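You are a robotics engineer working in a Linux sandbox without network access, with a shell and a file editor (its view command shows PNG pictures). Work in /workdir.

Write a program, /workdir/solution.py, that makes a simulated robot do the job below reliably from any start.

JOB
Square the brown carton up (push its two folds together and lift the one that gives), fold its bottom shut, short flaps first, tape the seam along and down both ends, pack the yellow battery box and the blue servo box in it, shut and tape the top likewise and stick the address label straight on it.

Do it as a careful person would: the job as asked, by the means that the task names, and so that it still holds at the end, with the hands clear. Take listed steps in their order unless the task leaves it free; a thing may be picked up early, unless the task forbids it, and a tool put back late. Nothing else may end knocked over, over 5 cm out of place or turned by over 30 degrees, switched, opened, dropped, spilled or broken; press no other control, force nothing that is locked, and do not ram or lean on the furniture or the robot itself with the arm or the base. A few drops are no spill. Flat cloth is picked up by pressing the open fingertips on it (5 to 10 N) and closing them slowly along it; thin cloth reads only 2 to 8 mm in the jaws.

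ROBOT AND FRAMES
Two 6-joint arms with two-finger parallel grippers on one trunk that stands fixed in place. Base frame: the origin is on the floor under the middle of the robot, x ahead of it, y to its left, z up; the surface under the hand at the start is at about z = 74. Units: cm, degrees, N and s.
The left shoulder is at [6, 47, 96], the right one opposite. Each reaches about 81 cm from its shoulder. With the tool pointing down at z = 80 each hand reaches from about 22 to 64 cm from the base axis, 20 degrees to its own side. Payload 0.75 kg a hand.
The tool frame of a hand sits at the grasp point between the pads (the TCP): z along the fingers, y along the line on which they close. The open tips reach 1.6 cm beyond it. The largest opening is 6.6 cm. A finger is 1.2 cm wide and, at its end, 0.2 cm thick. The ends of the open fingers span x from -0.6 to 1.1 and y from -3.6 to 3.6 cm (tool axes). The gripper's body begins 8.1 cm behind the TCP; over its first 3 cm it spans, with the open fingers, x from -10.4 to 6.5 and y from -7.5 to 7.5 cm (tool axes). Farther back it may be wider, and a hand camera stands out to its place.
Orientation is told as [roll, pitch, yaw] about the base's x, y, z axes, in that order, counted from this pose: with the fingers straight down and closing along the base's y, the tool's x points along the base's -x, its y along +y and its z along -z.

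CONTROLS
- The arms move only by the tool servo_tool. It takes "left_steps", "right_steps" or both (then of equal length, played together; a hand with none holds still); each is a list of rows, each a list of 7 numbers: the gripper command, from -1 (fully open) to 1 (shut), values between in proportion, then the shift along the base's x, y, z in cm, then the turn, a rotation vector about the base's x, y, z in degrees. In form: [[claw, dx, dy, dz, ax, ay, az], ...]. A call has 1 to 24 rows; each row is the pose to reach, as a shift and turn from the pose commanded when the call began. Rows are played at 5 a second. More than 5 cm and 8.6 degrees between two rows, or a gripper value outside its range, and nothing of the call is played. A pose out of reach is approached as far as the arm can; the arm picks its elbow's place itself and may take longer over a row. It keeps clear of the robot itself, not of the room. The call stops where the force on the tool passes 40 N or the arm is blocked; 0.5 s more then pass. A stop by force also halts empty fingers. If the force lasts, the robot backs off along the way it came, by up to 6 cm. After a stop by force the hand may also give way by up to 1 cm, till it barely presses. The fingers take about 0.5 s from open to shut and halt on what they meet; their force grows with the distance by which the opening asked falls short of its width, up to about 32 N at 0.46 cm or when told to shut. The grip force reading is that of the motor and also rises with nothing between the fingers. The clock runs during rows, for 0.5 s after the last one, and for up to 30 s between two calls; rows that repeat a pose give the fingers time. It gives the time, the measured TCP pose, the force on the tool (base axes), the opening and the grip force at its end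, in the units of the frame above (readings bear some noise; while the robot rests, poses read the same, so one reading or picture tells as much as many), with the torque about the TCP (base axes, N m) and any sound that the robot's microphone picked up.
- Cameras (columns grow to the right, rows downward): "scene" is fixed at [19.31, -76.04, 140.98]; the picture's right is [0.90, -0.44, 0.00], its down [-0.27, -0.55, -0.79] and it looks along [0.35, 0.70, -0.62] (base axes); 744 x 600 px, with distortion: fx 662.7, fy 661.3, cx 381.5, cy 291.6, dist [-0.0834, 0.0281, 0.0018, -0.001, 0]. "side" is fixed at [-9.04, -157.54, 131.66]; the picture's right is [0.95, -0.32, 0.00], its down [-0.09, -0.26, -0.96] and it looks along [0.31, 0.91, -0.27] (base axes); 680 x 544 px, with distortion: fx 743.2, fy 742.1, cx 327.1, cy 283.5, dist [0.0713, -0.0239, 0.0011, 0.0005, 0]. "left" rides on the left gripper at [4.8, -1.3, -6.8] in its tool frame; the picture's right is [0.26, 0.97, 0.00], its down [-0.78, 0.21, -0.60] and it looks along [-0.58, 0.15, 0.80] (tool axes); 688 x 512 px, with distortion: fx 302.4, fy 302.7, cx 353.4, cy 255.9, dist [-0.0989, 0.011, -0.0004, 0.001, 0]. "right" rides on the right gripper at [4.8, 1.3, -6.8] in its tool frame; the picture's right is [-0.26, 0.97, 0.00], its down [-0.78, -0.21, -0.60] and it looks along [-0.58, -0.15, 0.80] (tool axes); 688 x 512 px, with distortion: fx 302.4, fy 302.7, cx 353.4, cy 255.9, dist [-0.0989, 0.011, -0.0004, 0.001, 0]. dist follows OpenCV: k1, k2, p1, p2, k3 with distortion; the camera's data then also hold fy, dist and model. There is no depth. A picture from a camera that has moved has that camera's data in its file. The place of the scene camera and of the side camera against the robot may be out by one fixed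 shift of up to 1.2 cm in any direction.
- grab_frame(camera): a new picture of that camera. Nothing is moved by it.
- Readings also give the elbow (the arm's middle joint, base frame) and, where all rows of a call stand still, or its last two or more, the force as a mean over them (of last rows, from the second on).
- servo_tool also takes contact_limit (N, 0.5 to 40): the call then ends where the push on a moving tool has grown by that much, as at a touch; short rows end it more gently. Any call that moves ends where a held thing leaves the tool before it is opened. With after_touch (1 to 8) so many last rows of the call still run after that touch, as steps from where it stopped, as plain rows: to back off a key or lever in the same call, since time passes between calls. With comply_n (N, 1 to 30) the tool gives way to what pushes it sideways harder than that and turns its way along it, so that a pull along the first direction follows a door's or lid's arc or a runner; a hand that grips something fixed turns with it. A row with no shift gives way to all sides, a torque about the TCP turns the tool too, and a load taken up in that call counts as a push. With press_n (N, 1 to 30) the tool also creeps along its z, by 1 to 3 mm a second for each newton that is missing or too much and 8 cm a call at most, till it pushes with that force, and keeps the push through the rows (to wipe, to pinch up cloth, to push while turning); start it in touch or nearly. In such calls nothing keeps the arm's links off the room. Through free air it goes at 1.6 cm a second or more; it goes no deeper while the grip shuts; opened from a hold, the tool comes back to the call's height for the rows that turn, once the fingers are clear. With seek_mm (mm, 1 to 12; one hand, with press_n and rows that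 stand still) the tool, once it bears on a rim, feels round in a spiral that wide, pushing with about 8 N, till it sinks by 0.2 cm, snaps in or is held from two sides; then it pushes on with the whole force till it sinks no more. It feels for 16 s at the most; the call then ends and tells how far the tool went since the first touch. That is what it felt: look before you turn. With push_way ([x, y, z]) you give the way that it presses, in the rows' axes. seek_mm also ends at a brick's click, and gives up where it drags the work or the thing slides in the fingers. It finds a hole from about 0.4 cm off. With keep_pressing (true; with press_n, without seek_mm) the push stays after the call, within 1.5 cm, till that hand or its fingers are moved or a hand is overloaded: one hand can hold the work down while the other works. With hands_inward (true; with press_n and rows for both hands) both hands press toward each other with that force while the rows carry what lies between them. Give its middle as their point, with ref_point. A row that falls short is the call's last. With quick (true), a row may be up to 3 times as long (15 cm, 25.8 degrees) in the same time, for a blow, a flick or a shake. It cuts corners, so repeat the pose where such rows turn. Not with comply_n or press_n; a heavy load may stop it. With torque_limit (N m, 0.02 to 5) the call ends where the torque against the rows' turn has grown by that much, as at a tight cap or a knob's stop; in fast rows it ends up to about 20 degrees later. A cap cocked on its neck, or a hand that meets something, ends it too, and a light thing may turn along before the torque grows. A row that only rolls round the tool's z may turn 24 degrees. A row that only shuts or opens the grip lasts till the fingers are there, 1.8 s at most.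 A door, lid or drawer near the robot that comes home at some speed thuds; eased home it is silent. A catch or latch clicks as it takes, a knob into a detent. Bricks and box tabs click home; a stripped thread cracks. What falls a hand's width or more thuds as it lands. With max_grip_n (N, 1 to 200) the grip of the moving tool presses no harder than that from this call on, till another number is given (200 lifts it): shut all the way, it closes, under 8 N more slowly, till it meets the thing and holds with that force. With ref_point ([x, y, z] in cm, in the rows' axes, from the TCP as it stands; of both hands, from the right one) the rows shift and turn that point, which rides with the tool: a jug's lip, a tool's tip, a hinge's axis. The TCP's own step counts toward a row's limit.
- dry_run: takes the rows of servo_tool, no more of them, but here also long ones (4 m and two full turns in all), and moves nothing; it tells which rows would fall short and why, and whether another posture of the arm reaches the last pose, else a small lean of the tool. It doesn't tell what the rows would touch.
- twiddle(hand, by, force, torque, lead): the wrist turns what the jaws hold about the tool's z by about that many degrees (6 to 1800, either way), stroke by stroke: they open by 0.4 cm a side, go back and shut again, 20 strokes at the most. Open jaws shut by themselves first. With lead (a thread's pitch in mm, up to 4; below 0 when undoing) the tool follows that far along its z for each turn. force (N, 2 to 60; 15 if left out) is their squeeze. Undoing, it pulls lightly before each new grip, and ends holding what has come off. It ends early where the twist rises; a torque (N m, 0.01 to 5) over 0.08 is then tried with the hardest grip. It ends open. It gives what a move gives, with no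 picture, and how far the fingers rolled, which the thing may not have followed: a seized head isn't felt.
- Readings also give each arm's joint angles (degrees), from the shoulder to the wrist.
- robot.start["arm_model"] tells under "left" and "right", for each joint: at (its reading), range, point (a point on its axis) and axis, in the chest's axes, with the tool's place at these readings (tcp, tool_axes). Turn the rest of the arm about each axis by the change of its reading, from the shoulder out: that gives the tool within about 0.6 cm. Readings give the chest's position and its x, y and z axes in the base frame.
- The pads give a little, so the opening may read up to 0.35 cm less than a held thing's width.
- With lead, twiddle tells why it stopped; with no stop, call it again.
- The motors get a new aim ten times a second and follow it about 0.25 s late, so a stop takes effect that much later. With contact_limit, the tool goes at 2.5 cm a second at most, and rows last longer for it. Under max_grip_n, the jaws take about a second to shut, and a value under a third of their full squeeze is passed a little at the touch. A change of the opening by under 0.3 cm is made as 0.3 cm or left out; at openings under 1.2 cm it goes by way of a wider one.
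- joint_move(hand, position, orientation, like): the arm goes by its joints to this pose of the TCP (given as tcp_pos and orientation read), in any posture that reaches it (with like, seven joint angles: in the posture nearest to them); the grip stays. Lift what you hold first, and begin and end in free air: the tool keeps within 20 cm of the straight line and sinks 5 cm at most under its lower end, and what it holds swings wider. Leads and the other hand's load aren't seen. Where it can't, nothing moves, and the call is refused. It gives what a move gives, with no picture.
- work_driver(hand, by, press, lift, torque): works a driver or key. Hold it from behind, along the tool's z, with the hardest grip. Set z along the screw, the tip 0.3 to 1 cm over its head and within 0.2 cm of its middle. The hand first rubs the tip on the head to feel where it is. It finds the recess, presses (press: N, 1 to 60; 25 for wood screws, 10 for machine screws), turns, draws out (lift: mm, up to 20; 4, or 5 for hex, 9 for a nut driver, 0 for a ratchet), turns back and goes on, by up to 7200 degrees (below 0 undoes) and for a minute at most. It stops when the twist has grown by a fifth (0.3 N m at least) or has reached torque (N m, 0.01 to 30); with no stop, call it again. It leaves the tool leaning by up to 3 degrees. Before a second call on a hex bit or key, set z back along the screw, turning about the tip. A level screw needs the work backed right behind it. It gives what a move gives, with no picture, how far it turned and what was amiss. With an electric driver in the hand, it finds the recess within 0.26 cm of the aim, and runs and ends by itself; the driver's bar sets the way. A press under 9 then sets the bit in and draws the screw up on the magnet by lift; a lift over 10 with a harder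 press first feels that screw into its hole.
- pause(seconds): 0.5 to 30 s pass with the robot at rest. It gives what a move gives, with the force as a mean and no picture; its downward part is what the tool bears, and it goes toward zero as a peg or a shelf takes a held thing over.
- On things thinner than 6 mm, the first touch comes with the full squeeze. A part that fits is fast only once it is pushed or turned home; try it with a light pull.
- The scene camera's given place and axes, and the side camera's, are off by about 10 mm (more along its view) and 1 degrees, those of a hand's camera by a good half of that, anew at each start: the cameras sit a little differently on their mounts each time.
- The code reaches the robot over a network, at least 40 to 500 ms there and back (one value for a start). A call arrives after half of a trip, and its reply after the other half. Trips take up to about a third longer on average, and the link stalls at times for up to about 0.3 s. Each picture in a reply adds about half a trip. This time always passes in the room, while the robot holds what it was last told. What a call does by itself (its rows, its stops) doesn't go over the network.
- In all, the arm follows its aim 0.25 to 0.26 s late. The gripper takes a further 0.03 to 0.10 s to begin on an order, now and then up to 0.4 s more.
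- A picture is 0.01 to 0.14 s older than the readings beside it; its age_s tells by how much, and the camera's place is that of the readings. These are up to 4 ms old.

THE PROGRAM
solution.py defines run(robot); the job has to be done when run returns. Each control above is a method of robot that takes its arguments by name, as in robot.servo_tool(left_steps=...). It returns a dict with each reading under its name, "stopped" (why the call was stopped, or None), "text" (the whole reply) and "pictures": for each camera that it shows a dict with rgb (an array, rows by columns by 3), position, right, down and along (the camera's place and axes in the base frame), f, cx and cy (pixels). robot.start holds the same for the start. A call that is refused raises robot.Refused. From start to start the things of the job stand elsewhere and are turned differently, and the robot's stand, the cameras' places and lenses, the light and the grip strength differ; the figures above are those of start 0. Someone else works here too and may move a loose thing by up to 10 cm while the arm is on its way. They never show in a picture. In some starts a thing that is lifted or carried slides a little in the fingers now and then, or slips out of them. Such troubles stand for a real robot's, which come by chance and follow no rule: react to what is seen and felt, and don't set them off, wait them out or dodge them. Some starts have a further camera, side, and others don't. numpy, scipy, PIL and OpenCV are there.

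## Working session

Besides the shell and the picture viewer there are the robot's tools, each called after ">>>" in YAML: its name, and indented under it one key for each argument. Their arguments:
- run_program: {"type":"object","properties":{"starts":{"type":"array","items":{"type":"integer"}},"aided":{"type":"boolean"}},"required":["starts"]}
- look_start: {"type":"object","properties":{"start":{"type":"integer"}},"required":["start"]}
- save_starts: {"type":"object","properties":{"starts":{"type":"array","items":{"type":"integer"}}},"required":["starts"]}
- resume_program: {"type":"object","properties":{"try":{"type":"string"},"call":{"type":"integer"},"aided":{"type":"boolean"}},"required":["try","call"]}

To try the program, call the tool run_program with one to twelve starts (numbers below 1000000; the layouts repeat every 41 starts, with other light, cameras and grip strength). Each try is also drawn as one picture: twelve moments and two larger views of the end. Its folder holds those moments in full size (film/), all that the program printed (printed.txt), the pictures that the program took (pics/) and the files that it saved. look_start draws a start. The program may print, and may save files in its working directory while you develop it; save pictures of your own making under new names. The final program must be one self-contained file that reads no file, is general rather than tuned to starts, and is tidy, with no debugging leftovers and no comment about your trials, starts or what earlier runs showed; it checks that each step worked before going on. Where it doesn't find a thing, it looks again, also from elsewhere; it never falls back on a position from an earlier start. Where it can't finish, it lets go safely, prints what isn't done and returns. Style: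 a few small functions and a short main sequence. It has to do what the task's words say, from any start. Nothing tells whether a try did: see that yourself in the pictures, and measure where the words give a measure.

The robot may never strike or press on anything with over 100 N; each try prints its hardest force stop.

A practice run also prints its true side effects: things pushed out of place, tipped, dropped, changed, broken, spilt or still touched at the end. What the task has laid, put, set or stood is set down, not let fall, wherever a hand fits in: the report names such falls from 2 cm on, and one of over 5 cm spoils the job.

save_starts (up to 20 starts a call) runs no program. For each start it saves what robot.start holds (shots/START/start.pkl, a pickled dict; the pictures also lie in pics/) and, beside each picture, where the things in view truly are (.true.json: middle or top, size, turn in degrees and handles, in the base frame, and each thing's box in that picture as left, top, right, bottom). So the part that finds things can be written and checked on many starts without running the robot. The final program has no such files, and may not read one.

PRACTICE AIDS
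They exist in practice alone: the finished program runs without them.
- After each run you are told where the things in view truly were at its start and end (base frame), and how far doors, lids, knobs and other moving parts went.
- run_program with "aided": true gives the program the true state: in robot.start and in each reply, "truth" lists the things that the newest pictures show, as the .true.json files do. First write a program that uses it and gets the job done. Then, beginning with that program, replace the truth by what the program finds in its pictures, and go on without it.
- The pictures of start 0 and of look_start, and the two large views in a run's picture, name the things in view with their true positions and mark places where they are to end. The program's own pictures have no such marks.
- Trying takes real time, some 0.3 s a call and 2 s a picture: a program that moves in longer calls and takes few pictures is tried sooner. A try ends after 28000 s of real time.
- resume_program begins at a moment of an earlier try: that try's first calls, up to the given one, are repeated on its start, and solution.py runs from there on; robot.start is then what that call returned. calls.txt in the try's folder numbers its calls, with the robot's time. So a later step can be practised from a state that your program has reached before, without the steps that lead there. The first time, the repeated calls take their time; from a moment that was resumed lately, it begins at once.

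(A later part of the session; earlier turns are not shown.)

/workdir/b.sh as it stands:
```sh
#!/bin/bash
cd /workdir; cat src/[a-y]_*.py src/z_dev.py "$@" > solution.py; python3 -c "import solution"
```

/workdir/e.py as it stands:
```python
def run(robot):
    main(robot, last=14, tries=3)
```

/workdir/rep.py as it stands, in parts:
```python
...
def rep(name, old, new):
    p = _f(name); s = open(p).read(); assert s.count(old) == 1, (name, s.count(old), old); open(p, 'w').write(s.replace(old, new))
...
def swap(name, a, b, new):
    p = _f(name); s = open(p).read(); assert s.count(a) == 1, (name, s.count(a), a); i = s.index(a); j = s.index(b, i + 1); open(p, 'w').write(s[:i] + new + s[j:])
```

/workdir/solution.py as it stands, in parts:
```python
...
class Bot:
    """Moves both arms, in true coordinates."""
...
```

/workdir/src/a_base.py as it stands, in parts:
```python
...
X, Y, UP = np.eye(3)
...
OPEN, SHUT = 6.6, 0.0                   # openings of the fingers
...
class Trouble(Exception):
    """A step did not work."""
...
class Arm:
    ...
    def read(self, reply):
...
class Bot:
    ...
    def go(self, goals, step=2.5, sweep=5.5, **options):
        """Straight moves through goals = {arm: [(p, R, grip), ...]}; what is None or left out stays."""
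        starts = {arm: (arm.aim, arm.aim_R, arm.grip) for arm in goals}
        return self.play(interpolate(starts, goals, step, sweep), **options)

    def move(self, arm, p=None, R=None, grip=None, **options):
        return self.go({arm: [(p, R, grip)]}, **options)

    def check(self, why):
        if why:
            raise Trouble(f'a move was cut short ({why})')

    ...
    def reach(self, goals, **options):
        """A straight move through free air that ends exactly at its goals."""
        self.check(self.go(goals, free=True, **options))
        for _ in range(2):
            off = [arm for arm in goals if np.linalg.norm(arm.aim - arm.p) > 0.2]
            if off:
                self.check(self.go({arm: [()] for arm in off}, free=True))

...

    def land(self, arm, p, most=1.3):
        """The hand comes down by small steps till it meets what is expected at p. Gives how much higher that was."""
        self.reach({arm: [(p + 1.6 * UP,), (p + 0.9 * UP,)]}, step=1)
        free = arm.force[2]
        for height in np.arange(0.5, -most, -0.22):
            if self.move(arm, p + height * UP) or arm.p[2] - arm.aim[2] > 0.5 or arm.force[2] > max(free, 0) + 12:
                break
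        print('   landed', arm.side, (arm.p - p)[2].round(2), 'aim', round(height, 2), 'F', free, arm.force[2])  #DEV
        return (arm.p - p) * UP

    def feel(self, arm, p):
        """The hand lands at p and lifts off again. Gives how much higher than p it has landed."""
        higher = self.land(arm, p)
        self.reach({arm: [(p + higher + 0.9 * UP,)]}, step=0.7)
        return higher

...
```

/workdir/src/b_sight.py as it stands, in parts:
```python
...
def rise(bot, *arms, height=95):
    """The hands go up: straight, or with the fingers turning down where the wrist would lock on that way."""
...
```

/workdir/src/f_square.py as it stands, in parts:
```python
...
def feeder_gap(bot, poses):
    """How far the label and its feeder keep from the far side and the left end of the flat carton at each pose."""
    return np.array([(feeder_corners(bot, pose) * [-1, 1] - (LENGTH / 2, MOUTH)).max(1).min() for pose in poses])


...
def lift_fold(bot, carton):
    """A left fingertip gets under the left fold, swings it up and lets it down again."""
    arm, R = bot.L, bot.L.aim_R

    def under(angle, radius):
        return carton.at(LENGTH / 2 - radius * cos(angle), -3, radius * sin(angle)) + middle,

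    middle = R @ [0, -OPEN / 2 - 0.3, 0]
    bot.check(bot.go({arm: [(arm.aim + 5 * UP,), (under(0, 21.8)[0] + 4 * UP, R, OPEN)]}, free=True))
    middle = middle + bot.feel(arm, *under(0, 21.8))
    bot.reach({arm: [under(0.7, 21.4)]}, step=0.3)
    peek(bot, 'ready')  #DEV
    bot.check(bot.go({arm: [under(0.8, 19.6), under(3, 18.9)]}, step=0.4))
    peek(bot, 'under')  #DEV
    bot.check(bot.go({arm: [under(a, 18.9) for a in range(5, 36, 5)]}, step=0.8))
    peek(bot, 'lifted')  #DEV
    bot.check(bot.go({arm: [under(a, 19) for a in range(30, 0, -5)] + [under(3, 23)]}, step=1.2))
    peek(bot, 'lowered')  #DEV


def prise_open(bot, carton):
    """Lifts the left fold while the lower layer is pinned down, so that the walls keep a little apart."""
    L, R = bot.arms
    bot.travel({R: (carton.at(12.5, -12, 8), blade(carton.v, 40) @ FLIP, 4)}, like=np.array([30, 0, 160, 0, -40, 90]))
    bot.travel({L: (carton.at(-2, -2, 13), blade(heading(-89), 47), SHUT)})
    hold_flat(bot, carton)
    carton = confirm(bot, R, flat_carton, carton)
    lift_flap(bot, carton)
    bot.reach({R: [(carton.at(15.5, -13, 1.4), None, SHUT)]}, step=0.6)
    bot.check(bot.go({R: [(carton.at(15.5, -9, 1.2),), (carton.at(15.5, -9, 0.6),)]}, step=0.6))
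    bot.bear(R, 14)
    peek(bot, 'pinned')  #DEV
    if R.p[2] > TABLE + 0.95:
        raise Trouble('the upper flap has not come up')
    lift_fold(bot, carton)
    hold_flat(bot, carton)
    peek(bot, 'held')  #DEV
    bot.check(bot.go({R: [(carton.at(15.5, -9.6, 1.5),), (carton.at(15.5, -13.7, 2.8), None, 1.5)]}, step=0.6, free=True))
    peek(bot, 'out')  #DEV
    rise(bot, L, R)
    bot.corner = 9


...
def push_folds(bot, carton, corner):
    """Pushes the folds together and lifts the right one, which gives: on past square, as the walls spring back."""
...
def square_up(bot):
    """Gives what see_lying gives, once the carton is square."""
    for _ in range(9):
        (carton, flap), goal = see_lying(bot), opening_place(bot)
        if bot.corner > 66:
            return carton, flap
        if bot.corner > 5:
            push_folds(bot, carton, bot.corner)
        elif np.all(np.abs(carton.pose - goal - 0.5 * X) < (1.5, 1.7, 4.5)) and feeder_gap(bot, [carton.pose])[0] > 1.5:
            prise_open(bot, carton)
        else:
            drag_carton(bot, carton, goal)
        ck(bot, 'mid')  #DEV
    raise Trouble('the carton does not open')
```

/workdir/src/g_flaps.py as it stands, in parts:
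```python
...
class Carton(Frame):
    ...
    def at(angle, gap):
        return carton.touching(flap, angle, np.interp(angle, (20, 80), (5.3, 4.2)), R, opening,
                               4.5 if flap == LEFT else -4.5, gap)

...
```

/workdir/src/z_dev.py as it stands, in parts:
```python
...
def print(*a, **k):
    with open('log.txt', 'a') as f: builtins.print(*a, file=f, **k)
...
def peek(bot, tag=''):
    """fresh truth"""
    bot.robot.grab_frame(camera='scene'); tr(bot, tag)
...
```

```bash
cd /workdir && cat runs/123_start209/log.txt | cut -c1-200
```

```text
from /workdir/runs/122_start209/01_ck_s2_T515.0.pk 515.0 0.0
[227] in R(15.40 -9.30 1.18) lag(0.1 0.0 0.1) F(1 -3 4) w0.0 bbf=-26.3 rbf=-0.1 lw=2.0 (0.5 0.2 0.2) -61.0 0 flap (17.7 -7.1 0.4)
[229] down 0.1 R(15.47 -8.87 0.58) lag(0.0 -0.4 -0.5) F(0 -7 14) w0.0 bbf=-27.0 rbf=-0.1 lw=2.0 (0.5 0.2 0.2) -61.0 0 flap (17.7 -7.1 0.4)
[231] up R(15.54 -9.43 1.21) lag(-0.0 0.1 0.3) F(0 2 -8) w0.0 bbf=-25.9 rbf=-0.1 lw=2.0 (0.5 0.2 0.2) -61.0 0 flap (17.7 -7.1 0.4)
[233] down -0.1 R(15.41 -8.85 0.57) lag(0.1 -0.5 -0.7) F(1 -10 16) w0.0 bbf=-26.7 rbf=-0.1 lw=2.0 (0.5 0.2 0.2) -61.0 0 flap (17.7 -7.1 0.4)
[235] up R(15.58 -9.40 1.24) lag(-0.1 0.1 0.3) F(-1 3 -8) w0.0 bbf=-25.9 rbf=-0.1 lw=2.0 (0.5 0.2 0.2) -61.0 0 flap (17.7 -7.1 0.4)
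[237] down -0.3 R(15.54 -8.69 0.53) lag(-0.0 -0.6 -0.8) F(1 -10 18) w0.0 bbf=-27.7 rbf=-0.1 lw=2.0 (0.5 0.2 0.2) -61.0 0 flap (17.7 -7.1 0.4)
[239] up R(15.34 -9.41 1.07) lag(0.2 0.1 0.4) F(-3 7 -13) w0.0 bbf=-31.5 rbf=6.5 lw=2.0 (0.6 -0.0 0.2) -62.0 0 flap (17.5 -7.8 0.8)
[241] higher R(15.30 -9.67 1.38) lag(0.2 0.4 0.8) F(-4 7 -16) w0.0 bbf=-32.9 rbf=8.7 lw=2.0 (0.7 -0.2 0.2) -63.0 0 flap (17.6 -8.2 1.1)
[243] higher R(15.34 -9.78 2.06) lag(0.2 0.5 0.9) F(-3 6 -18) w0.0 bbf=-33.2 rbf=9.2 lw=2.0 (0.8 -0.3 0.5) -63.0 2 flap (17.6 -8.3 1.8)
[245] low R(15.43 -9.26 0.56) lag(0.1 -0.0 0.0) F(2 -5 7) w0.0 bbf=-28.6 rbf=0.2 lw=2.0 (0.7 0.1 0.2) -62.0 0 flap (17.6 -7.6 0.4)
[247] forward R(15.63 -8.56 0.51) lag(-0.1 0.3 0.3) F(2 -10 -3) w0.0 bbf=-29.7 rbf=0.5 lw=2.0 (0.6 0.3 0.2) -60.0 0 flap (17.8 -6.9 0.4)
[249] up R(15.58 -8.58 1.08) lag(-0.1 0.3 0.5) F(-1 5 -11) w0.0 bbf=-32.6 rbf=6.6 lw=2.0 (0.6 0.3 0.2) -61.0 0 flap (17.7 -7.0 0.8)
END
```

```bash
cd /workdir && cat rep.py; cat /tmp/m2.py; grep -n "\.land(\|\.feel(\|\.bear(" src/*.py | cut -c1-170
```

```text
"""rep(file, old, new): exact unique replacement; cut(file, marker, new): replace from marker to the end; swap(file, a, b, new): from a up to b"""
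def _f(name):
    import glob; (p,) = glob.glob(f'/workdir/src/{name}*.py'); return p
def rep(name, old, new):
    p = _f(name); s = open(p).read(); assert s.count(old) == 1, (name, s.count(old), old); open(p, 'w').write(s.replace(old, new))
def cut(name, marker, new):
    p = _f(name); s = open(p).read(); assert s.count(marker) == 1, (name, s.count(marker), marker); open(p, 'w').write(s[:s.index(marker)] + new)
def swap(name, a, b, new):
    p = _f(name); s = open(p).read(); assert s.count(a) == 1, (name, s.count(a), a); i = s.index(a); j = s.index(b, i + 1); open(p, 'w').write(s[:i] + new + s[j:])
exec(open('/workdir/mock.py').read())
def prise(lab, d):
    def f(b):
        b.places['label'] = np.array(lab, float); c = Frame(opening_place(b) + 0.5 * X + d); b.bear = lambda a, F: None; b.feel = lambda a, p: 0 * UP; prise_open(b, c)
    return f
def push(lab, d):
    def f(b):
        b.places['label'] = np.array(lab, float); c = Frame(opening_place(b) + 0.5 * X + d); push_folds(b, c, 8)
    return f
def swing(lab, d):
    def f(b):
        b.places['label'] = np.array(lab, float); c = Frame(opening_place(b) + 0.5 * X + d); b.corner = 85; swing_up(b, c, -25)
    return f
for lab in ((49, 1.9, -97.2), (55.5, -1, -88)):
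    _print(opening_place(Mock(lab)))
    for g in (prise, push, swing): report(g.__name__, [(fm(d), g(lab, d)) for d in corners((0, 0, 0), (0.8, 0.8, 2.5))])
src/a_base.py:373:        higher = self.land(arm, p)
src/e_clear.py:184:            bot.land(arm, p, 0.3)
src/f_square.py:78:    bot.bear(arm, 17 - u)
src/f_square.py:85:    middle = middle + bot.feel(arm, carton.at(12.5, -MOUTH - 0.75, 0.1) + middle)
src/f_square.py:109:    middle = middle + bot.feel(arm, *under(0, 21.8))
src/f_square.py:130:    bot.bear(R, 14)
src/j_label.py:82:    bot.bear(arm, 12)
```

```bash
cd /workdir && sed -n 1,110p src/e_clear.py; cat src/k_main.py
```

```text
# ---------------------------------------------------------------- making room

FINDERS = {'carton': find_flat_carton, 'gun': find_gun, 'label': find_label,
           'yellow': lambda views: find_box(views, 'yellow'), 'blue': lambda views: find_box(views, 'blue')}
SWEEP = {'left': [(38, 20), (48, 12), (36, 4)], 'right': [(42, -12), (52, -25), (38, -35), (46, -50), (38, -65)]}
GUN_GRIP = (-5.2, -1.7, 0.8)        # on the gun's handle, next to the roll


def locate(bot, name, finder=None):
    """Looks for a thing where it was last seen, and else all over the table."""
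    finder = finder or FINDERS[name]
    places = [(arm, xy) for arm in bot.arms for xy in SWEEP[arm.side] if not arm.busy]
    if bot.places.get(name) is not None:
        xy = bot.places[name][:2]
        places.sort(key=lambda place: np.linalg.norm(place[1] - xy))
        places.insert(0, (bot.L if xy[1] > 6 else bot.R, xy))
    for arm, xy in places:
        make_way(bot, arm)
        pose = finder(look(bot, arm, point(xy, TABLE + 2), 32 if name in ('gun', 'carton') else 27))
        if pose is not None:
            versus(name, pose, bot.places.get(name))  #DEV
            bot.places[name] = pose
            return Frame(pose)
    raise Trouble(f'the {name} thing is not to be seen')


def confirm(bot, arm, shape, frame):
    """A last look from where the hand is, just before it touches a thing. Gives the thing's frame."""
    pose, score = fit([photo(bot, arm)], shape, frame.pose, (0.5, 0.5, 2), 500, 1)
    print('   confirm', pose - frame.pose, round(score, 2))  #DEV
    if score < 0.4 or np.any(np.abs(pose - frame.pose) > (1.5, 1.5, 8)):
        raise Trouble('a thing is not where it was seen')
    return Frame(pose)


def make_way(bot, arm):
    """The other hand stands aside, and this one is high."""
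    other = bot.L if arm is bot.R else bot.R
    if abs(other.p[1]) < 30 and not other.busy:
        stand_aside(bot, other)
    if arm.p[2] < 88:
        rise(bot, arm, height=89)


def take_stock(bot):
    views = survey(bot)
    for name, finder in FINDERS.items():
        bot.places[name] = finder(views)
    gauge(bot)  #DEV
    for name in FINDERS:
        if bot.places[name] is None:
            locate(bot, name)
    corners = flat_carton(np.array([bot.places['carton'], opening_place(bot)]))
    row = min(-43, corners[..., 1].min() - 5)
    bot.parking = {'blue': (35, row, 85), 'yellow': (48, row, 20), 'gun': (45, min(row - 15, bot.places['gun'][1]), 0)}


def grip_gun(bot, roll, force=200):
    """The right hand takes the gun by its handle, with its camera turned by that much. Gives where the gun lay."""
    arm, gun = bot.R, locate(bot, 'gun')
    for _ in range(3):
        p, R = gun.at(*GUN_GRIP), turn(UP, gun.pose[2] + roll) @ DOWN
        bot.travel({arm: (p + 11 * UP, R, OPEN)})
        seen = best_fit([photo(bot, arm)], GUN, [gun.pose])
        if seen is not None and np.linalg.norm(seen[:2] - gun.pose[:2]) < 1:
            bot.reach({arm: [(p + 4.5 * UP, R, 4.6)]})
            bot.check(bot.move(arm, p, step=1))
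            if not 1.6 < bot.grip(arm, SHUT, force) < 2.7:
                raise Trouble('the gun is not in the fingers')
            return gun
        gun = locate(bot, 'gun')
    raise Trouble('the gun is not where it was seen')


def let_go(bot, arm, opening, height=89):
    bot.grip(arm, opening)
    bot.check(bot.move(arm, arm.aim - 5 * arm.aim_R[:, 2], step=1.5, free=True))
    rise(bot, arm, height=height)


def withdraw(bot, arm):
    """Wherever the hand is, it eases off, lets go and rises."""
    arm.rest()
    arm.busy = False
    if arm.p[2] < 97:
        bot.move(arm, grip=min(max(arm.grip, arm.width + 1.6), OPEN), max_grip_n=200)
        backs = [arm.aim - back * arm.aim_R[:, 2] + UP for back in range(4, -1, -1)]
        bot.move(arm, max(backs, key=lambda p: min(np.linalg.norm(arm.wrist(p, arm.aim_R)), 16.5)), step=1.2, free=True)
        rise(bot, arm, height=97)


def slide_gun(bot, goal):
    """Slides the gun over the table to a place. Gives where it lay."""
    was = grip_gun(bot, 0)
    bot.check(bot.move(bot.R, Frame(goal).at(*GUN_GRIP) + 0.3 * UP, turn(UP, goal[2]) @ DOWN, step=1.5))
    let_go(bot, bot.R, 4.6)
    bot.places['gun'] = np.array(goal, float)
    if np.any(np.abs(locate(bot, 'gun').pose - goal) > (2.5, 2.5, 12)):
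        raise Trouble('the gun has not followed')
    return was.pose


def park_gun(bot):
    bot.places.setdefault('home', bot.places['gun'])
    was = slide_gun(bot, bot.parking['gun'])
    if np.linalg.norm(was[:2] - bot.places['home'][:2]) < 12:
        bot.places['home'] = was



# ---------------------------------------------------------------- the job

def return_gun(bot):
    """Slides the gun back to where it lay, or as little to the right of that as the carton leaves room."""
    for shift in np.arange(0, 3.1, 0.5):
        goal = bot.places['home'] - shift * Y
        if clearance(bot, placed(ROLL, goal[None])[0, :, 0] * [1, 1, 0] + (TABLE + 3) * UP, 'gun') > 2.5:
            break
    slide_gun(bot, goal)


def clear_hands(bot):
    stand_aside(bot, *bot.arms)


STEPS = [('finding the things', take_stock), ('moving the tape gun aside', park_gun),
         ('moving the boxes aside', park_boxes), ('squaring the carton up', square_up),
         ('standing it up', stand_up), ('folding the short bottom flaps', shut_short_flaps),
         ('shutting and taping the bottom', shut_and_tape), ('turning the carton over', turn_over),
         ('packing the yellow box', pack_yellow), ('packing the blue box', pack_blue),
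         ('folding the short top flaps', shut_short_flaps), ('shutting and taping the top', shut_and_tape),
         ('sticking the label on', stick_label), ('putting the tape gun back', return_gun),
         ('taking the hands away', clear_hands)]


def attempt(bot, step, tries=3):
    """Does a step, and does it again where it has not worked. Tells whether it has worked."""
    for _ in range(tries):
        try:
            step(bot)
            return True
        except (Trouble, bot.robot.Refused) as trouble:
            print(trouble)
            failed(bot)  #DEV
            for arm in bot.arms:
                with contextlib.suppress(Trouble, bot.robot.Refused):
                    withdraw(bot, arm)
    return False


def run(robot):
    bot = Bot(robot)
    for k, (_, step) in enumerate(STEPS):
        if not attempt(bot, step):
            print('Not done:', ', '.join(name for name, _ in STEPS[k:]))
            return
```

```bash
cd /workdir && python3 - <<'E'
exec(open('/workdir/rep.py').read())
swap('a_', '    def land(self', '    def feel(self', '''    def sink(self, arm, p, most, give):
        """The hand comes down by small steps, that much past p at most, till what it meets holds it back by give."""
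        free = arm.force[2]
        for height in np.arange(0.5, -most, -0.44 * give):
            if self.move(arm, p + height * UP) or arm.p[2] - arm.aim[2] > give or arm.force[2] > max(free, 0) + 12:
                break
        print('   landed', arm.side, (arm.p - p)[2].round(2), 'aim', round(height, 2), 'F', free, arm.force[2])  #DEV

    def land(self, arm, p, most=1.3):
        """The hand comes down on what is expected at p. Gives how much higher that was."""
        self.reach({arm: [(p + 1.6 * UP,), (p + 0.9 * UP,)]}, step=1)
        self.sink(arm, p, most, 0.5)
        return (arm.p - p) * UP

''')
swap('f_', "    bot.check(bot.go({arm: [(arm.aim + 5 * UP,), (under(0, 21.8)", "    middle = middle + bot.feel(arm, *under", "    bot.check(bot.move(arm, under(0, 21.8)[0] + 4 * UP, R, OPEN, free=True))\n")
swap('f_', "    bot.reach({R: [(carton.at(15.5, -13, 1.4)", "    rise(bot, L, R)", '''    pin = carton.at(18.5, -9.3, 0.4)
    bot.reach({R: [(pin - 3.7 * carton.v + 1.1 * UP, None, SHUT)]}, step=0.8)
    bot.check(bot.move(R, pin + 0.9 * UP, step=0.6))
    peek(bot, 'in')  #DEV
    bot.check(bot.move(L, L.aim + 5 * UP, free=True))
    bot.sink(R, pin, 1, 0.25)       # lightly, or the fingertip digs in
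    peek(bot, 'pinned')  #DEV
    if R.p[2] > pin[2] + 0.6:
        raise Trouble('the upper flap has not come up')
    lift_fold(bot, carton)
    bot.check(bot.go({R: [(pin + 1.1 * UP,), (pin - 4.4 * carton.v + 2.4 * UP,)]}, step=0.6, free=True))
    peek(bot, 'out')  #DEV
''')
E
sed -i 's/b.feel = lambda a, p: 0 \* UP;/b.feel = lambda a, p: 0 * UP; b.sink = lambda a, p, m, g: b.move(a, p);/' /tmp/m2.py; ./b.sh e.py; python3 /tmp/m2.py 2>&1 | cut -c1-220 | tail -30; sed -n 1,60p src/d_things.py
```

```text
[ 35.8  -14.75 -48.75]
## prise
   lift_fold:1151 l guard 2 @(-0.8 0.8 2.5) q(66 39 91 60 18 14)
   lift_fold:1153 l guard 2 @(-0.8 0.8 2.5) q(66 39 91 61 18 13)
   lift_fold:1155 l guard 2 @(-0.8 0.8 2.5) q(66 45 89 69 17 4)
   lift_fold:1159 l guard 1 @(-0.8 0.8 2.5) q(66 41 94 75 16 -1)
   prise_open:1183 l guard 1 @(-0.8 0.8 2.5) q(66 40 94 73 16 1)
   prise_open:1183 r slack 6 @(-0.8 -0.8 2.5) q(-8 -18 144 -112 -40 169)
## push
   meet_folds:1197 l guard 2 @(-0.8 -0.8 2.5) q(63 38 102 104 18 -122)
   push_folds:1221 l guard 1 @(-0.8 -0.8 2.5) q(60 34 110 113 21 -133)
## swing
   swing_up:1349 r step 9 @(0.8 -0.8 -2.5) q(55 -11 143 -84 18 5)
[ 37.06 -11.6  -56.24]
## prise
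## push
## swing
   swing_up:1349 r step 9 @(-0.8 0.8 2.5) q(59 -6 136 -74 18 -1)


# ---------------------------------------------------------------- the things

CARD, FLAP = 0.35, 7.0
LENGTH, WIDTH, HEIGHT = 20.0, 14.0, 9.1         # inside the carton
BOXES = {'yellow': (11.0, 3.5, 3.5), 'blue': (7.0, 4.8, 2.8)}


def tube(corner_angle, upper, lower=None):
    """The carton's faces about its middle, its length along x. Flaps go round from the one at -y, 0 is straight."""
    a = np.radians(corner_angle)
    side = np.column_stack([np.cos(a), np.sin(a), 0 * a])
    corner, faces = -LENGTH / 2 * X - WIDTH / 2 * side, []
    for k, way in enumerate((X + 0 * side, side, -X + 0 * side, -side)):
        length, half = (WIDTH, HEIGHT / 2 - CARD) if k % 2 else (LENGTH, HEIGHT / 2)
        out = np.cross(way, UP)
        faces.append(face(corner + CARD * out - half * UP, length * way, 2 * half * UP))
        for end, flaps in ((UP, upper), (-UP, lower)):
            if flaps is not None:
                c, s = (f(np.radians(flaps))[..., k, None] for f in (np.cos, np.sin))
                faces.append(face(corner + 0.3 * way + half * end + CARD * (c * out + s * end),
                                  (length - 0.6) * way, FLAP * (c * end - s * out)))
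        corner = corner + length * way
    return np.stack(faces, 1)


def lying_carton(x):
    """x: the middle of the long wall on the table, its heading, the corner angle and that of the flap nearest on top."""
    a = x[:, 3, None, None]
    along, up, across = np.moveaxis(tube(x[:, 3], np.zeros(4), x[:, 4:] * [0, 0, 1, 0]), -1, 0)
    return placed(np.stack([along + WIDTH / 2 * cos(a), across, up + WIDTH / 2 * sin(a) + CARD], -1), x)


def flat_carton(x):
    return lying_carton(np.column_stack([x, np.tile((2, 0), (len(x), 1))]))


def ring(middle, radius, height):
    corners = [point(middle, height) + radius * heading(a) for a in range(0, 361, 24)]
    return np.array([face(a, b - a, 0.02 * unit(np.cross(UP, b - a))) for a, b in zip(corners, corners[1:])])


HANDLE, HUB = block((12.4, 2.2, 3.2), (-9.0, -1.7), 1.3), ring((3.3, 0.9), 3.75, 5.5)
GUN = np.concatenate([HANDLE, HUB, ring((3.3, 0.9), 5.3, 5.4)])
LABEL = block((7.6, 11.4, 7.5))[:1]
FEEDER = np.concatenate([LABEL, block((11.8, 10.9, 7.4), (0, 2.95))])


def tint(view, colour):
    """How much each pixel has that colour, from 0 to 1."""
    r, g, b = np.moveaxis(np.log(cv2.GaussianBlur(view.rgb, (0, 0), 1).astype(np.float32) + 8), -1, 0)
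    lead = {'yellow': g - b - 2.5 * np.abs(r - g) - 0.06, 'blue': b - r - 0.28, 'red': r - 2 * g + b - 0.3}[colour]
    return np.clip(lead / 0.15, 0, 1) * (view.rgb.max(2) > 45)


def spots(views, colour, outlines, turns):
    """The two likeliest poses at which these level outlines are filled with that colour."""
    points = grid(Plan.low, Plan.high, TABLE + outlines[0][0, 2], 3)
    plan, scores = mosaic(views, [tint(v, colour) for v in views], points).astype(np.float32), []
```

```bash
cd /workdir && sed -n 60,106p src/d_things.py; cat src/c_fit.py | sed -n 50,115p; grep -h "best" runs/118_*/log.txt | head -5
```

```text
    plan, scores = mosaic(views, [tint(v, colour) for v in views], points).astype(np.float32), []
    for angle in turns:
        inside = np.zeros((121, 121), np.float32)
        for outline in outlines:
            cv2.fillConvexPoly(inside, np.round(60 + 3 * outline @ turn(UP, angle).T)[:, :2].astype(np.int32), 1)
        around = cv2.dilate(inside, np.ones((9, 9))) - inside
        scores.append(cv2.filter2D(plan, -1, inside / inside.sum() - 0.5 * around / around.sum(),
                                   borderType=cv2.BORDER_CONSTANT))
    scores, out = np.array(scores), []
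    while len(out) < 2 and scores.max() > 0.25:
        k, i, j = np.unravel_index(scores.argmax(), scores.shape)
        out.append((*points[i, j, :2], turns[k]))
        scores[:, np.linalg.norm(points - points[i, j], axis=-1) < 7] = 0
    return out


def best_fit(views, faces, guesses, least=0.6):
    """The pose at which these faces fit best, tried from each guess; None where none fits well."""
    def near(guess):
        return fit(views, lambda x: placed(faces, x), guess, (0.6, 0.6, 6), 600, 0.8)

    fits = [near(guess) for guess in guesses]
    fits += [near(pose) for pose, _ in fits]
    print('   fits', *[f'{x} {s:.2f}' for x, s in sorted(fits, key=lambda f: -f[1])[:1]], np.array([s for _, s in fits]))  #DEV
    pose, score = max(fits, key=lambda f: f[1], default=(None, 0))
    return pose if score > least else None


def find_box(views, colour, foot=0.0):
    faces = block(BOXES[colour], foot=foot)
    return best_fit(views, faces, spots(views, colour, faces[:1], range(0, 180, 10)), 0.9)


def find_gun(views):
    return best_fit(views, GUN, spots(views, 'red', [HANDLE[0], HUB[:, 0]], range(-60, 61, 5)))


def find_label(views):
    rough = fit([Plan(views, 7.5)], lambda x: placed(FEEDER[:2], x), (56, 12, -90), (5, 8, 14), 12000)[0]
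    return best_fit(views, FEEDER, [rough + shift for shift in (0, 2.5 * X, -2.5 * X, 2.5 * Y, -2.5 * Y)])


def find_flat_carton(views):
    rough = fit([Plan(views, 1)], flat_carton, (40, -9, -90), (7, 8, 28), 20000)[0]
    pose, score = fit(views, flat_carton, rough, (0.4, 0.4, 1.5), 300)
    print('   carton', rough, pose, score)  #DEV
    return pose if score > 0.6 else None
                dx, dy = np.moveaxis(v.project(points[:, seen] + 0.02 * ways[:, seen]) - here, -1, 0)
                field = cv2.remap(v.edges(blur), here.astype(np.float32), None, cv2.INTER_LINEAR)
                total += ((field[..., 0] * (dy * dy - dx * dx) - field[..., 1] * 2 * dx * dy)
                          / (dx * dx + dy * dy + 1e-9)).sum(1)
        return total / max(np.sum(shown), 20)

    return score, np.sum(shown)


def fit(views, shape, guess, spread, tries=1200, spacing=1.5):
    """The pose near the guess at which the shape fits the views best, and how well it fits."""
    random, guess, spread = np.random.default_rng(0), np.array(guess, float), np.array(spread, float)
    crowd = guess + spread * random.normal(size=(tries, len(guess)))
    for blur, rounds in ((5, 5), (2, 6), (0.6, 6)):
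        score = agreement(views, shape, crowd[:20].mean(0) if blur < 5 else guess, spacing)[0]
        for _ in range(rounds):
            crowd = crowd[np.argsort(-score(crowd, blur))[:40]]
            a, b, c = crowd[random.integers(0, 40, (3, 200))]
            steps = spread * random.normal(size=a.shape) * (random.random(a.shape) < 0.4) * 0.1 * blur
            crowd = np.concatenate([crowd, a + 0.6 * (b - c) + steps * random.random((200, 1))])
    scores = score(crowd, 0.6)
    return crowd[scores.argmax()], scores.max()


def placed(faces, x):
    """Faces put on the table at the places and turns x[:, :3]."""
    c, s = (f(np.radians(x[:, 2]))[:, None, None] for f in (np.cos, np.sin))
    along, across, up = np.moveaxis(faces + np.zeros((len(x), 1, 1, 1)), -1, 0)
    return np.stack([x[:, 0, None, None] + c * along - s * across, x[:, 1, None, None] + s * along + c * across,
                     TABLE + up], -1)


def face(corner, a, b):
    corner, a, b = np.broadcast_arrays(corner, a, b)
    return np.stack([corner, corner + a, corner + a + b, corner + b], -2)


def block(size, middle=(0, 0), foot=0.0):
    """The top and the sides of a block."""
    a, b, c = np.diag(size)
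    low = point(middle, foot) - (a + b) / 2
    return np.array([face(low + c, a, b), face(low, a, c), face(low + b, a, c), face(low, b, c), face(low + a, b, c)])


def mosaic(views, images, points):
    """The views' images at the points, blended so that the steepest views count most."""
    weights = np.array([v.sees(points) * ((v.p[2] - points[..., 2]) / np.linalg.norm(points - v.p, axis=-1)) ** 4
                        for v in views])
    values = np.array([v.sample(image, points) for v, image in zip(views, images)])
    return np.einsum('vij,vij...->ij...', weights / (weights.sum(0) + 0.02), values)


class Plan:
    """The table from straight above, pieced together from views at one height; shapes are fitted to it roughly."""
    low, high, per_cm, p = np.array([16, -86]), np.array([76, 38]), 4, np.array([45, 0, 1e4])

    def __init__(self, views, height):
        points = grid(self.low, self.high, TABLE + height, self.per_cm)
        rgb = mosaic(views, [cv2.GaussianBlur(v.rgb, (0, 0), 1) for v in views], points)
        self.edges = functools.cache(lambda blur: edge_field(rgb, 1.0, blur).astype(np.float32))

    def project(self, points):
        return (points[..., :2] - self.low) * self.per_cm

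    def sees(self, points):
        return np.ones(points.shape[:-1], bool)
```

```bash
cd /workdir && for r in 11[0-8] 121; do grep -h "^   carton " runs/${r}_start*/log.txt; done | awk '{print $NF}' | sort -n | awk '{printf "%.2f ", $1}'; echo; grep -n "^   carton " runs/121_start*/log.txt | cut -c1-130 | head -30
```

```text
0.19 0.21 0.21 0.22 0.25 0.28 0.30 0.31 0.31 0.31 0.33 0.33 0.33 0.34 0.35 0.40 0.41 0.41 0.42 0.42 0.43 0.43 0.43 0.44 0.45 0.46 0.47 0.47 0.47 0.48 0.48 0.48 0.49 0.49 0.50 0.50 0.52 0.54 0.54 0.54 0.54 0.55 0.56 0.56 0.57 0.57 0.57 0.57 0.58 0.58 0.58 0.58 0.59 0.59 0.59 0.65 0.70 0.74 0.77 0.79 0.80 0.80 0.81 0.82 0.82 0.83 0.84 0.84 0.84 0.85 0.85 0.85 0.85 0.85 0.86 0.86 0.86 0.86 0.86 0.86 0.86 0.86 0.86 0.86 0.86 0.87 0.87 0.87 0.87 0.87 0.87 0.87 0.88 0.88 0.88 0.88 0.88 0.89 0.89 0.89 0.90 0.90 0.90 0.91 0.91 0.91 0.91 0.92 0.92 0.92 0.92 0.92 0.93 0.98 
runs/121_start139/log.txt:5:   carton [ 50.25 -17.55 -99.84] [ 50.04 -17.54 -99.85] 0.867077449848446
runs/121_start139/log.txt:62:   carton [ 45.56 -19.4  -64.64] [ 45.44 -19.62 -64.11] 0.7724766246509416
runs/121_start209/log.txt:5:   carton [  44.7    -8.7  -113.51] [  44.76   -8.68 -113.44] 0.818814238649432
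runs/121_start209/log.txt:76:   carton [ 33.8   11.79 -89.98] [ 35.58  11.86 -89.97] 0.3964964934597068
runs/121_start209/log.txt:77:   carton [ 36.14 -12.8  -18.15] [ 36.05 -12.72 -18.11] 0.7869456645803456
runs/121_start209/log.txt:108:   carton [ 38.98 -10.41 -28.94] [ 38.85 -10.53 -28.46] 0.5882279547443329
runs/121_start209/log.txt:109:   carton [ 39.13 -10.32 -28.81] [ 38.88 -10.34 -28.49] 0.5611687952563901
runs/121_start209/log.txt:110:   carton [ 39.07 -11.11 -29.69] [ 39.23 -11.26 -28.89] 0.553195584538949
runs/121_start209/log.txt:111:   carton [ 39.49 -10.07 -28.12] [ 37.95  -9.98 -26.81] 0.4902491809506623
runs/121_start209/log.txt:112:   carton [ 27.64  25.51 -90.74] [ 29.54  25.52 -90.25] 0.5651311935546397
runs/121_start209/log.txt:113:   carton [ 26.8  -28.05 -89.97] [ 28.98 -27.75 -93.8 ] 0.430465294365444
runs/121_start209/log.txt:114:   carton [ 35.25  11.47 -59.18] [ 35.05  11.01 -65.54] 0.1934982014619941
runs/121_start209/log.txt:115:   carton [ 26.88 -28.76 -88.8 ] [ 28.33 -28.4  -93.7 ] 0.49958921920093147
runs/121_start209/log.txt:116:   carton [ 29.01 -36.3  -88.09] [ 27.64 -35.78 -91.4 ] 0.48124332555772087
runs/121_start212/log.txt:5:   carton [ 37.64  -9.91 -94.95] [ 37.56  -9.96 -94.75] 0.865439186630506
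runs/121_start212/log.txt:77:   carton [ 36.6  -12.62 -24.02] [ 36.65 -12.57 -23.77] 0.742685983481052
runs/121_start216/log.txt:5:   carton [ 37.86 -12.41 -93.84] [ 37.73 -12.44 -93.6 ] 0.8547854012467792
runs/121_start216/log.txt:80:   carton [ 37.38   6.45 -90.89] [ 37.41   6.57 -90.4 ] 0.5210609185222647
runs/121_start216/log.txt:81:   carton [ 41.09 -12.68 -25.31] [ 40.86 -13.03 -25.15] 0.8143240038860032
runs/121_start216/log.txt:112:   carton [ 43.92 -13.62 -46.15] [ 43.93 -13.55 -46.18] 0.6984643119238977
runs/121_start216/log.txt:143:   carton [ 37.64 -21.17 -79.43] [ 36.37 -20.05 -72.51] 0.22103779575451316
runs/121_start216/log.txt:144:   carton [ 40.4  -20.45 -79.72] [ 39.08 -20.2  -75.39] 0.3333944060259666
runs/121_start216/log.txt:145:   carton [ 42.71   6.   -90.03] [ 42.91   6.28 -90.77] 0.48164248162089374
runs/121_start216/log.txt:146:   carton [ 43.23  20.23 -90.3 ] [ 43.07  20.25 -90.52] 0.4979538745151521
runs/121_start216/log.txt:147:   carton [ 58.47 -37.06 -82.09] [ 59.13 -36.42 -95.17] 0.4234985883645029
runs/121_start216/log.txt:148:   carton [ 34.35 -25.85 -91.14] [ 34.06 -25.71 -90.59] 0.35198685040692496
runs/121_start216/log.txt:149:   carton [ 37.77   6.72 -92.1 ] [ 37.57   6.75 -90.99] 0.5749296681220929
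runs/121_start216/log.txt:150:   carton [  49.04  -56.79 -102.47] [  49.44  -57.21 -100.99] 0.3083703647713518
runs/121_start216/log.txt:151:   carton [ 20.9  -34.68 -91.31] [ 21.02 -34.96 -90.74] 0.47175509209651734
runs/121_start216/log.txt:159:   carton [ 36.94 -17.96 -80.1 ] [ 34.26 -14.68 -78.26] 0.4371220954742698
```

```bash
cd /workdir && python3 - <<'E'
exec(open('/workdir/rep.py').read())
rep('d_', "return pose if score > 0.6 else None\n", "return pose if score > 0.64 else None\n")
swap('f_', "        if bot.corner > 66:", "            prise_open(bot, carton)\n        else", '''        off = np.max(np.abs(carton.pose - goal - 0.5 * X) / (1.5, 1.7, 4.5))
        if bot.corner > 66:
            return carton, flap
        if bot.corner > 15 or (bot.corner > 5 and off < 2.5):
            push_folds(bot, carton, bot.corner)
        elif off < 1 and feeder_gap(bot, [carton.pose])[0] > 1.5:
''')
E
cat e.py; ./b.sh e.py; python3 -c "import ast;ast.parse(open('solution.py').read())"; sed -n '/^def prise_open/,/^def right_fold/p' src/f_square.py
```

```text
def run(robot):
    main(robot, last=14, tries=3)
def prise_open(bot, carton):
    """Lifts the left fold while the lower layer is pinned down, so that the walls keep a little apart."""
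    L, R = bot.arms
    bot.travel({R: (carton.at(12.5, -12, 8), blade(carton.v, 40) @ FLIP, 4)}, like=np.array([30, 0, 160, 0, -40, 90]))
    bot.travel({L: (carton.at(-2, -2, 13), blade(heading(-89), 47), SHUT)})
    hold_flat(bot, carton)
    carton = confirm(bot, R, flat_carton, carton)
    lift_flap(bot, carton)
    pin = carton.at(18.5, -9.3, 0.4)
    bot.reach({R: [(pin - 3.7 * carton.v + 1.1 * UP, None, SHUT)]}, step=0.8)
    bot.check(bot.move(R, pin + 0.9 * UP, step=0.6))
    peek(bot, 'in')  #DEV
    bot.check(bot.move(L, L.aim + 5 * UP, free=True))
    bot.sink(R, pin, 1, 0.25)       # lightly, or the fingertip digs in
    peek(bot, 'pinned')  #DEV
    if R.p[2] > pin[2] + 0.6:
        raise Trouble('the upper flap has not come up')
    lift_fold(bot, carton)
    bot.check(bot.go({R: [(pin + 1.1 * UP,), (pin - 4.4 * carton.v + 2.4 * UP,)]}, step=0.6, free=True))
    peek(bot, 'out')  #DEV
    rise(bot, L, R)
    bot.corner = 9


def right_fold(carton, angle, u, up):
```

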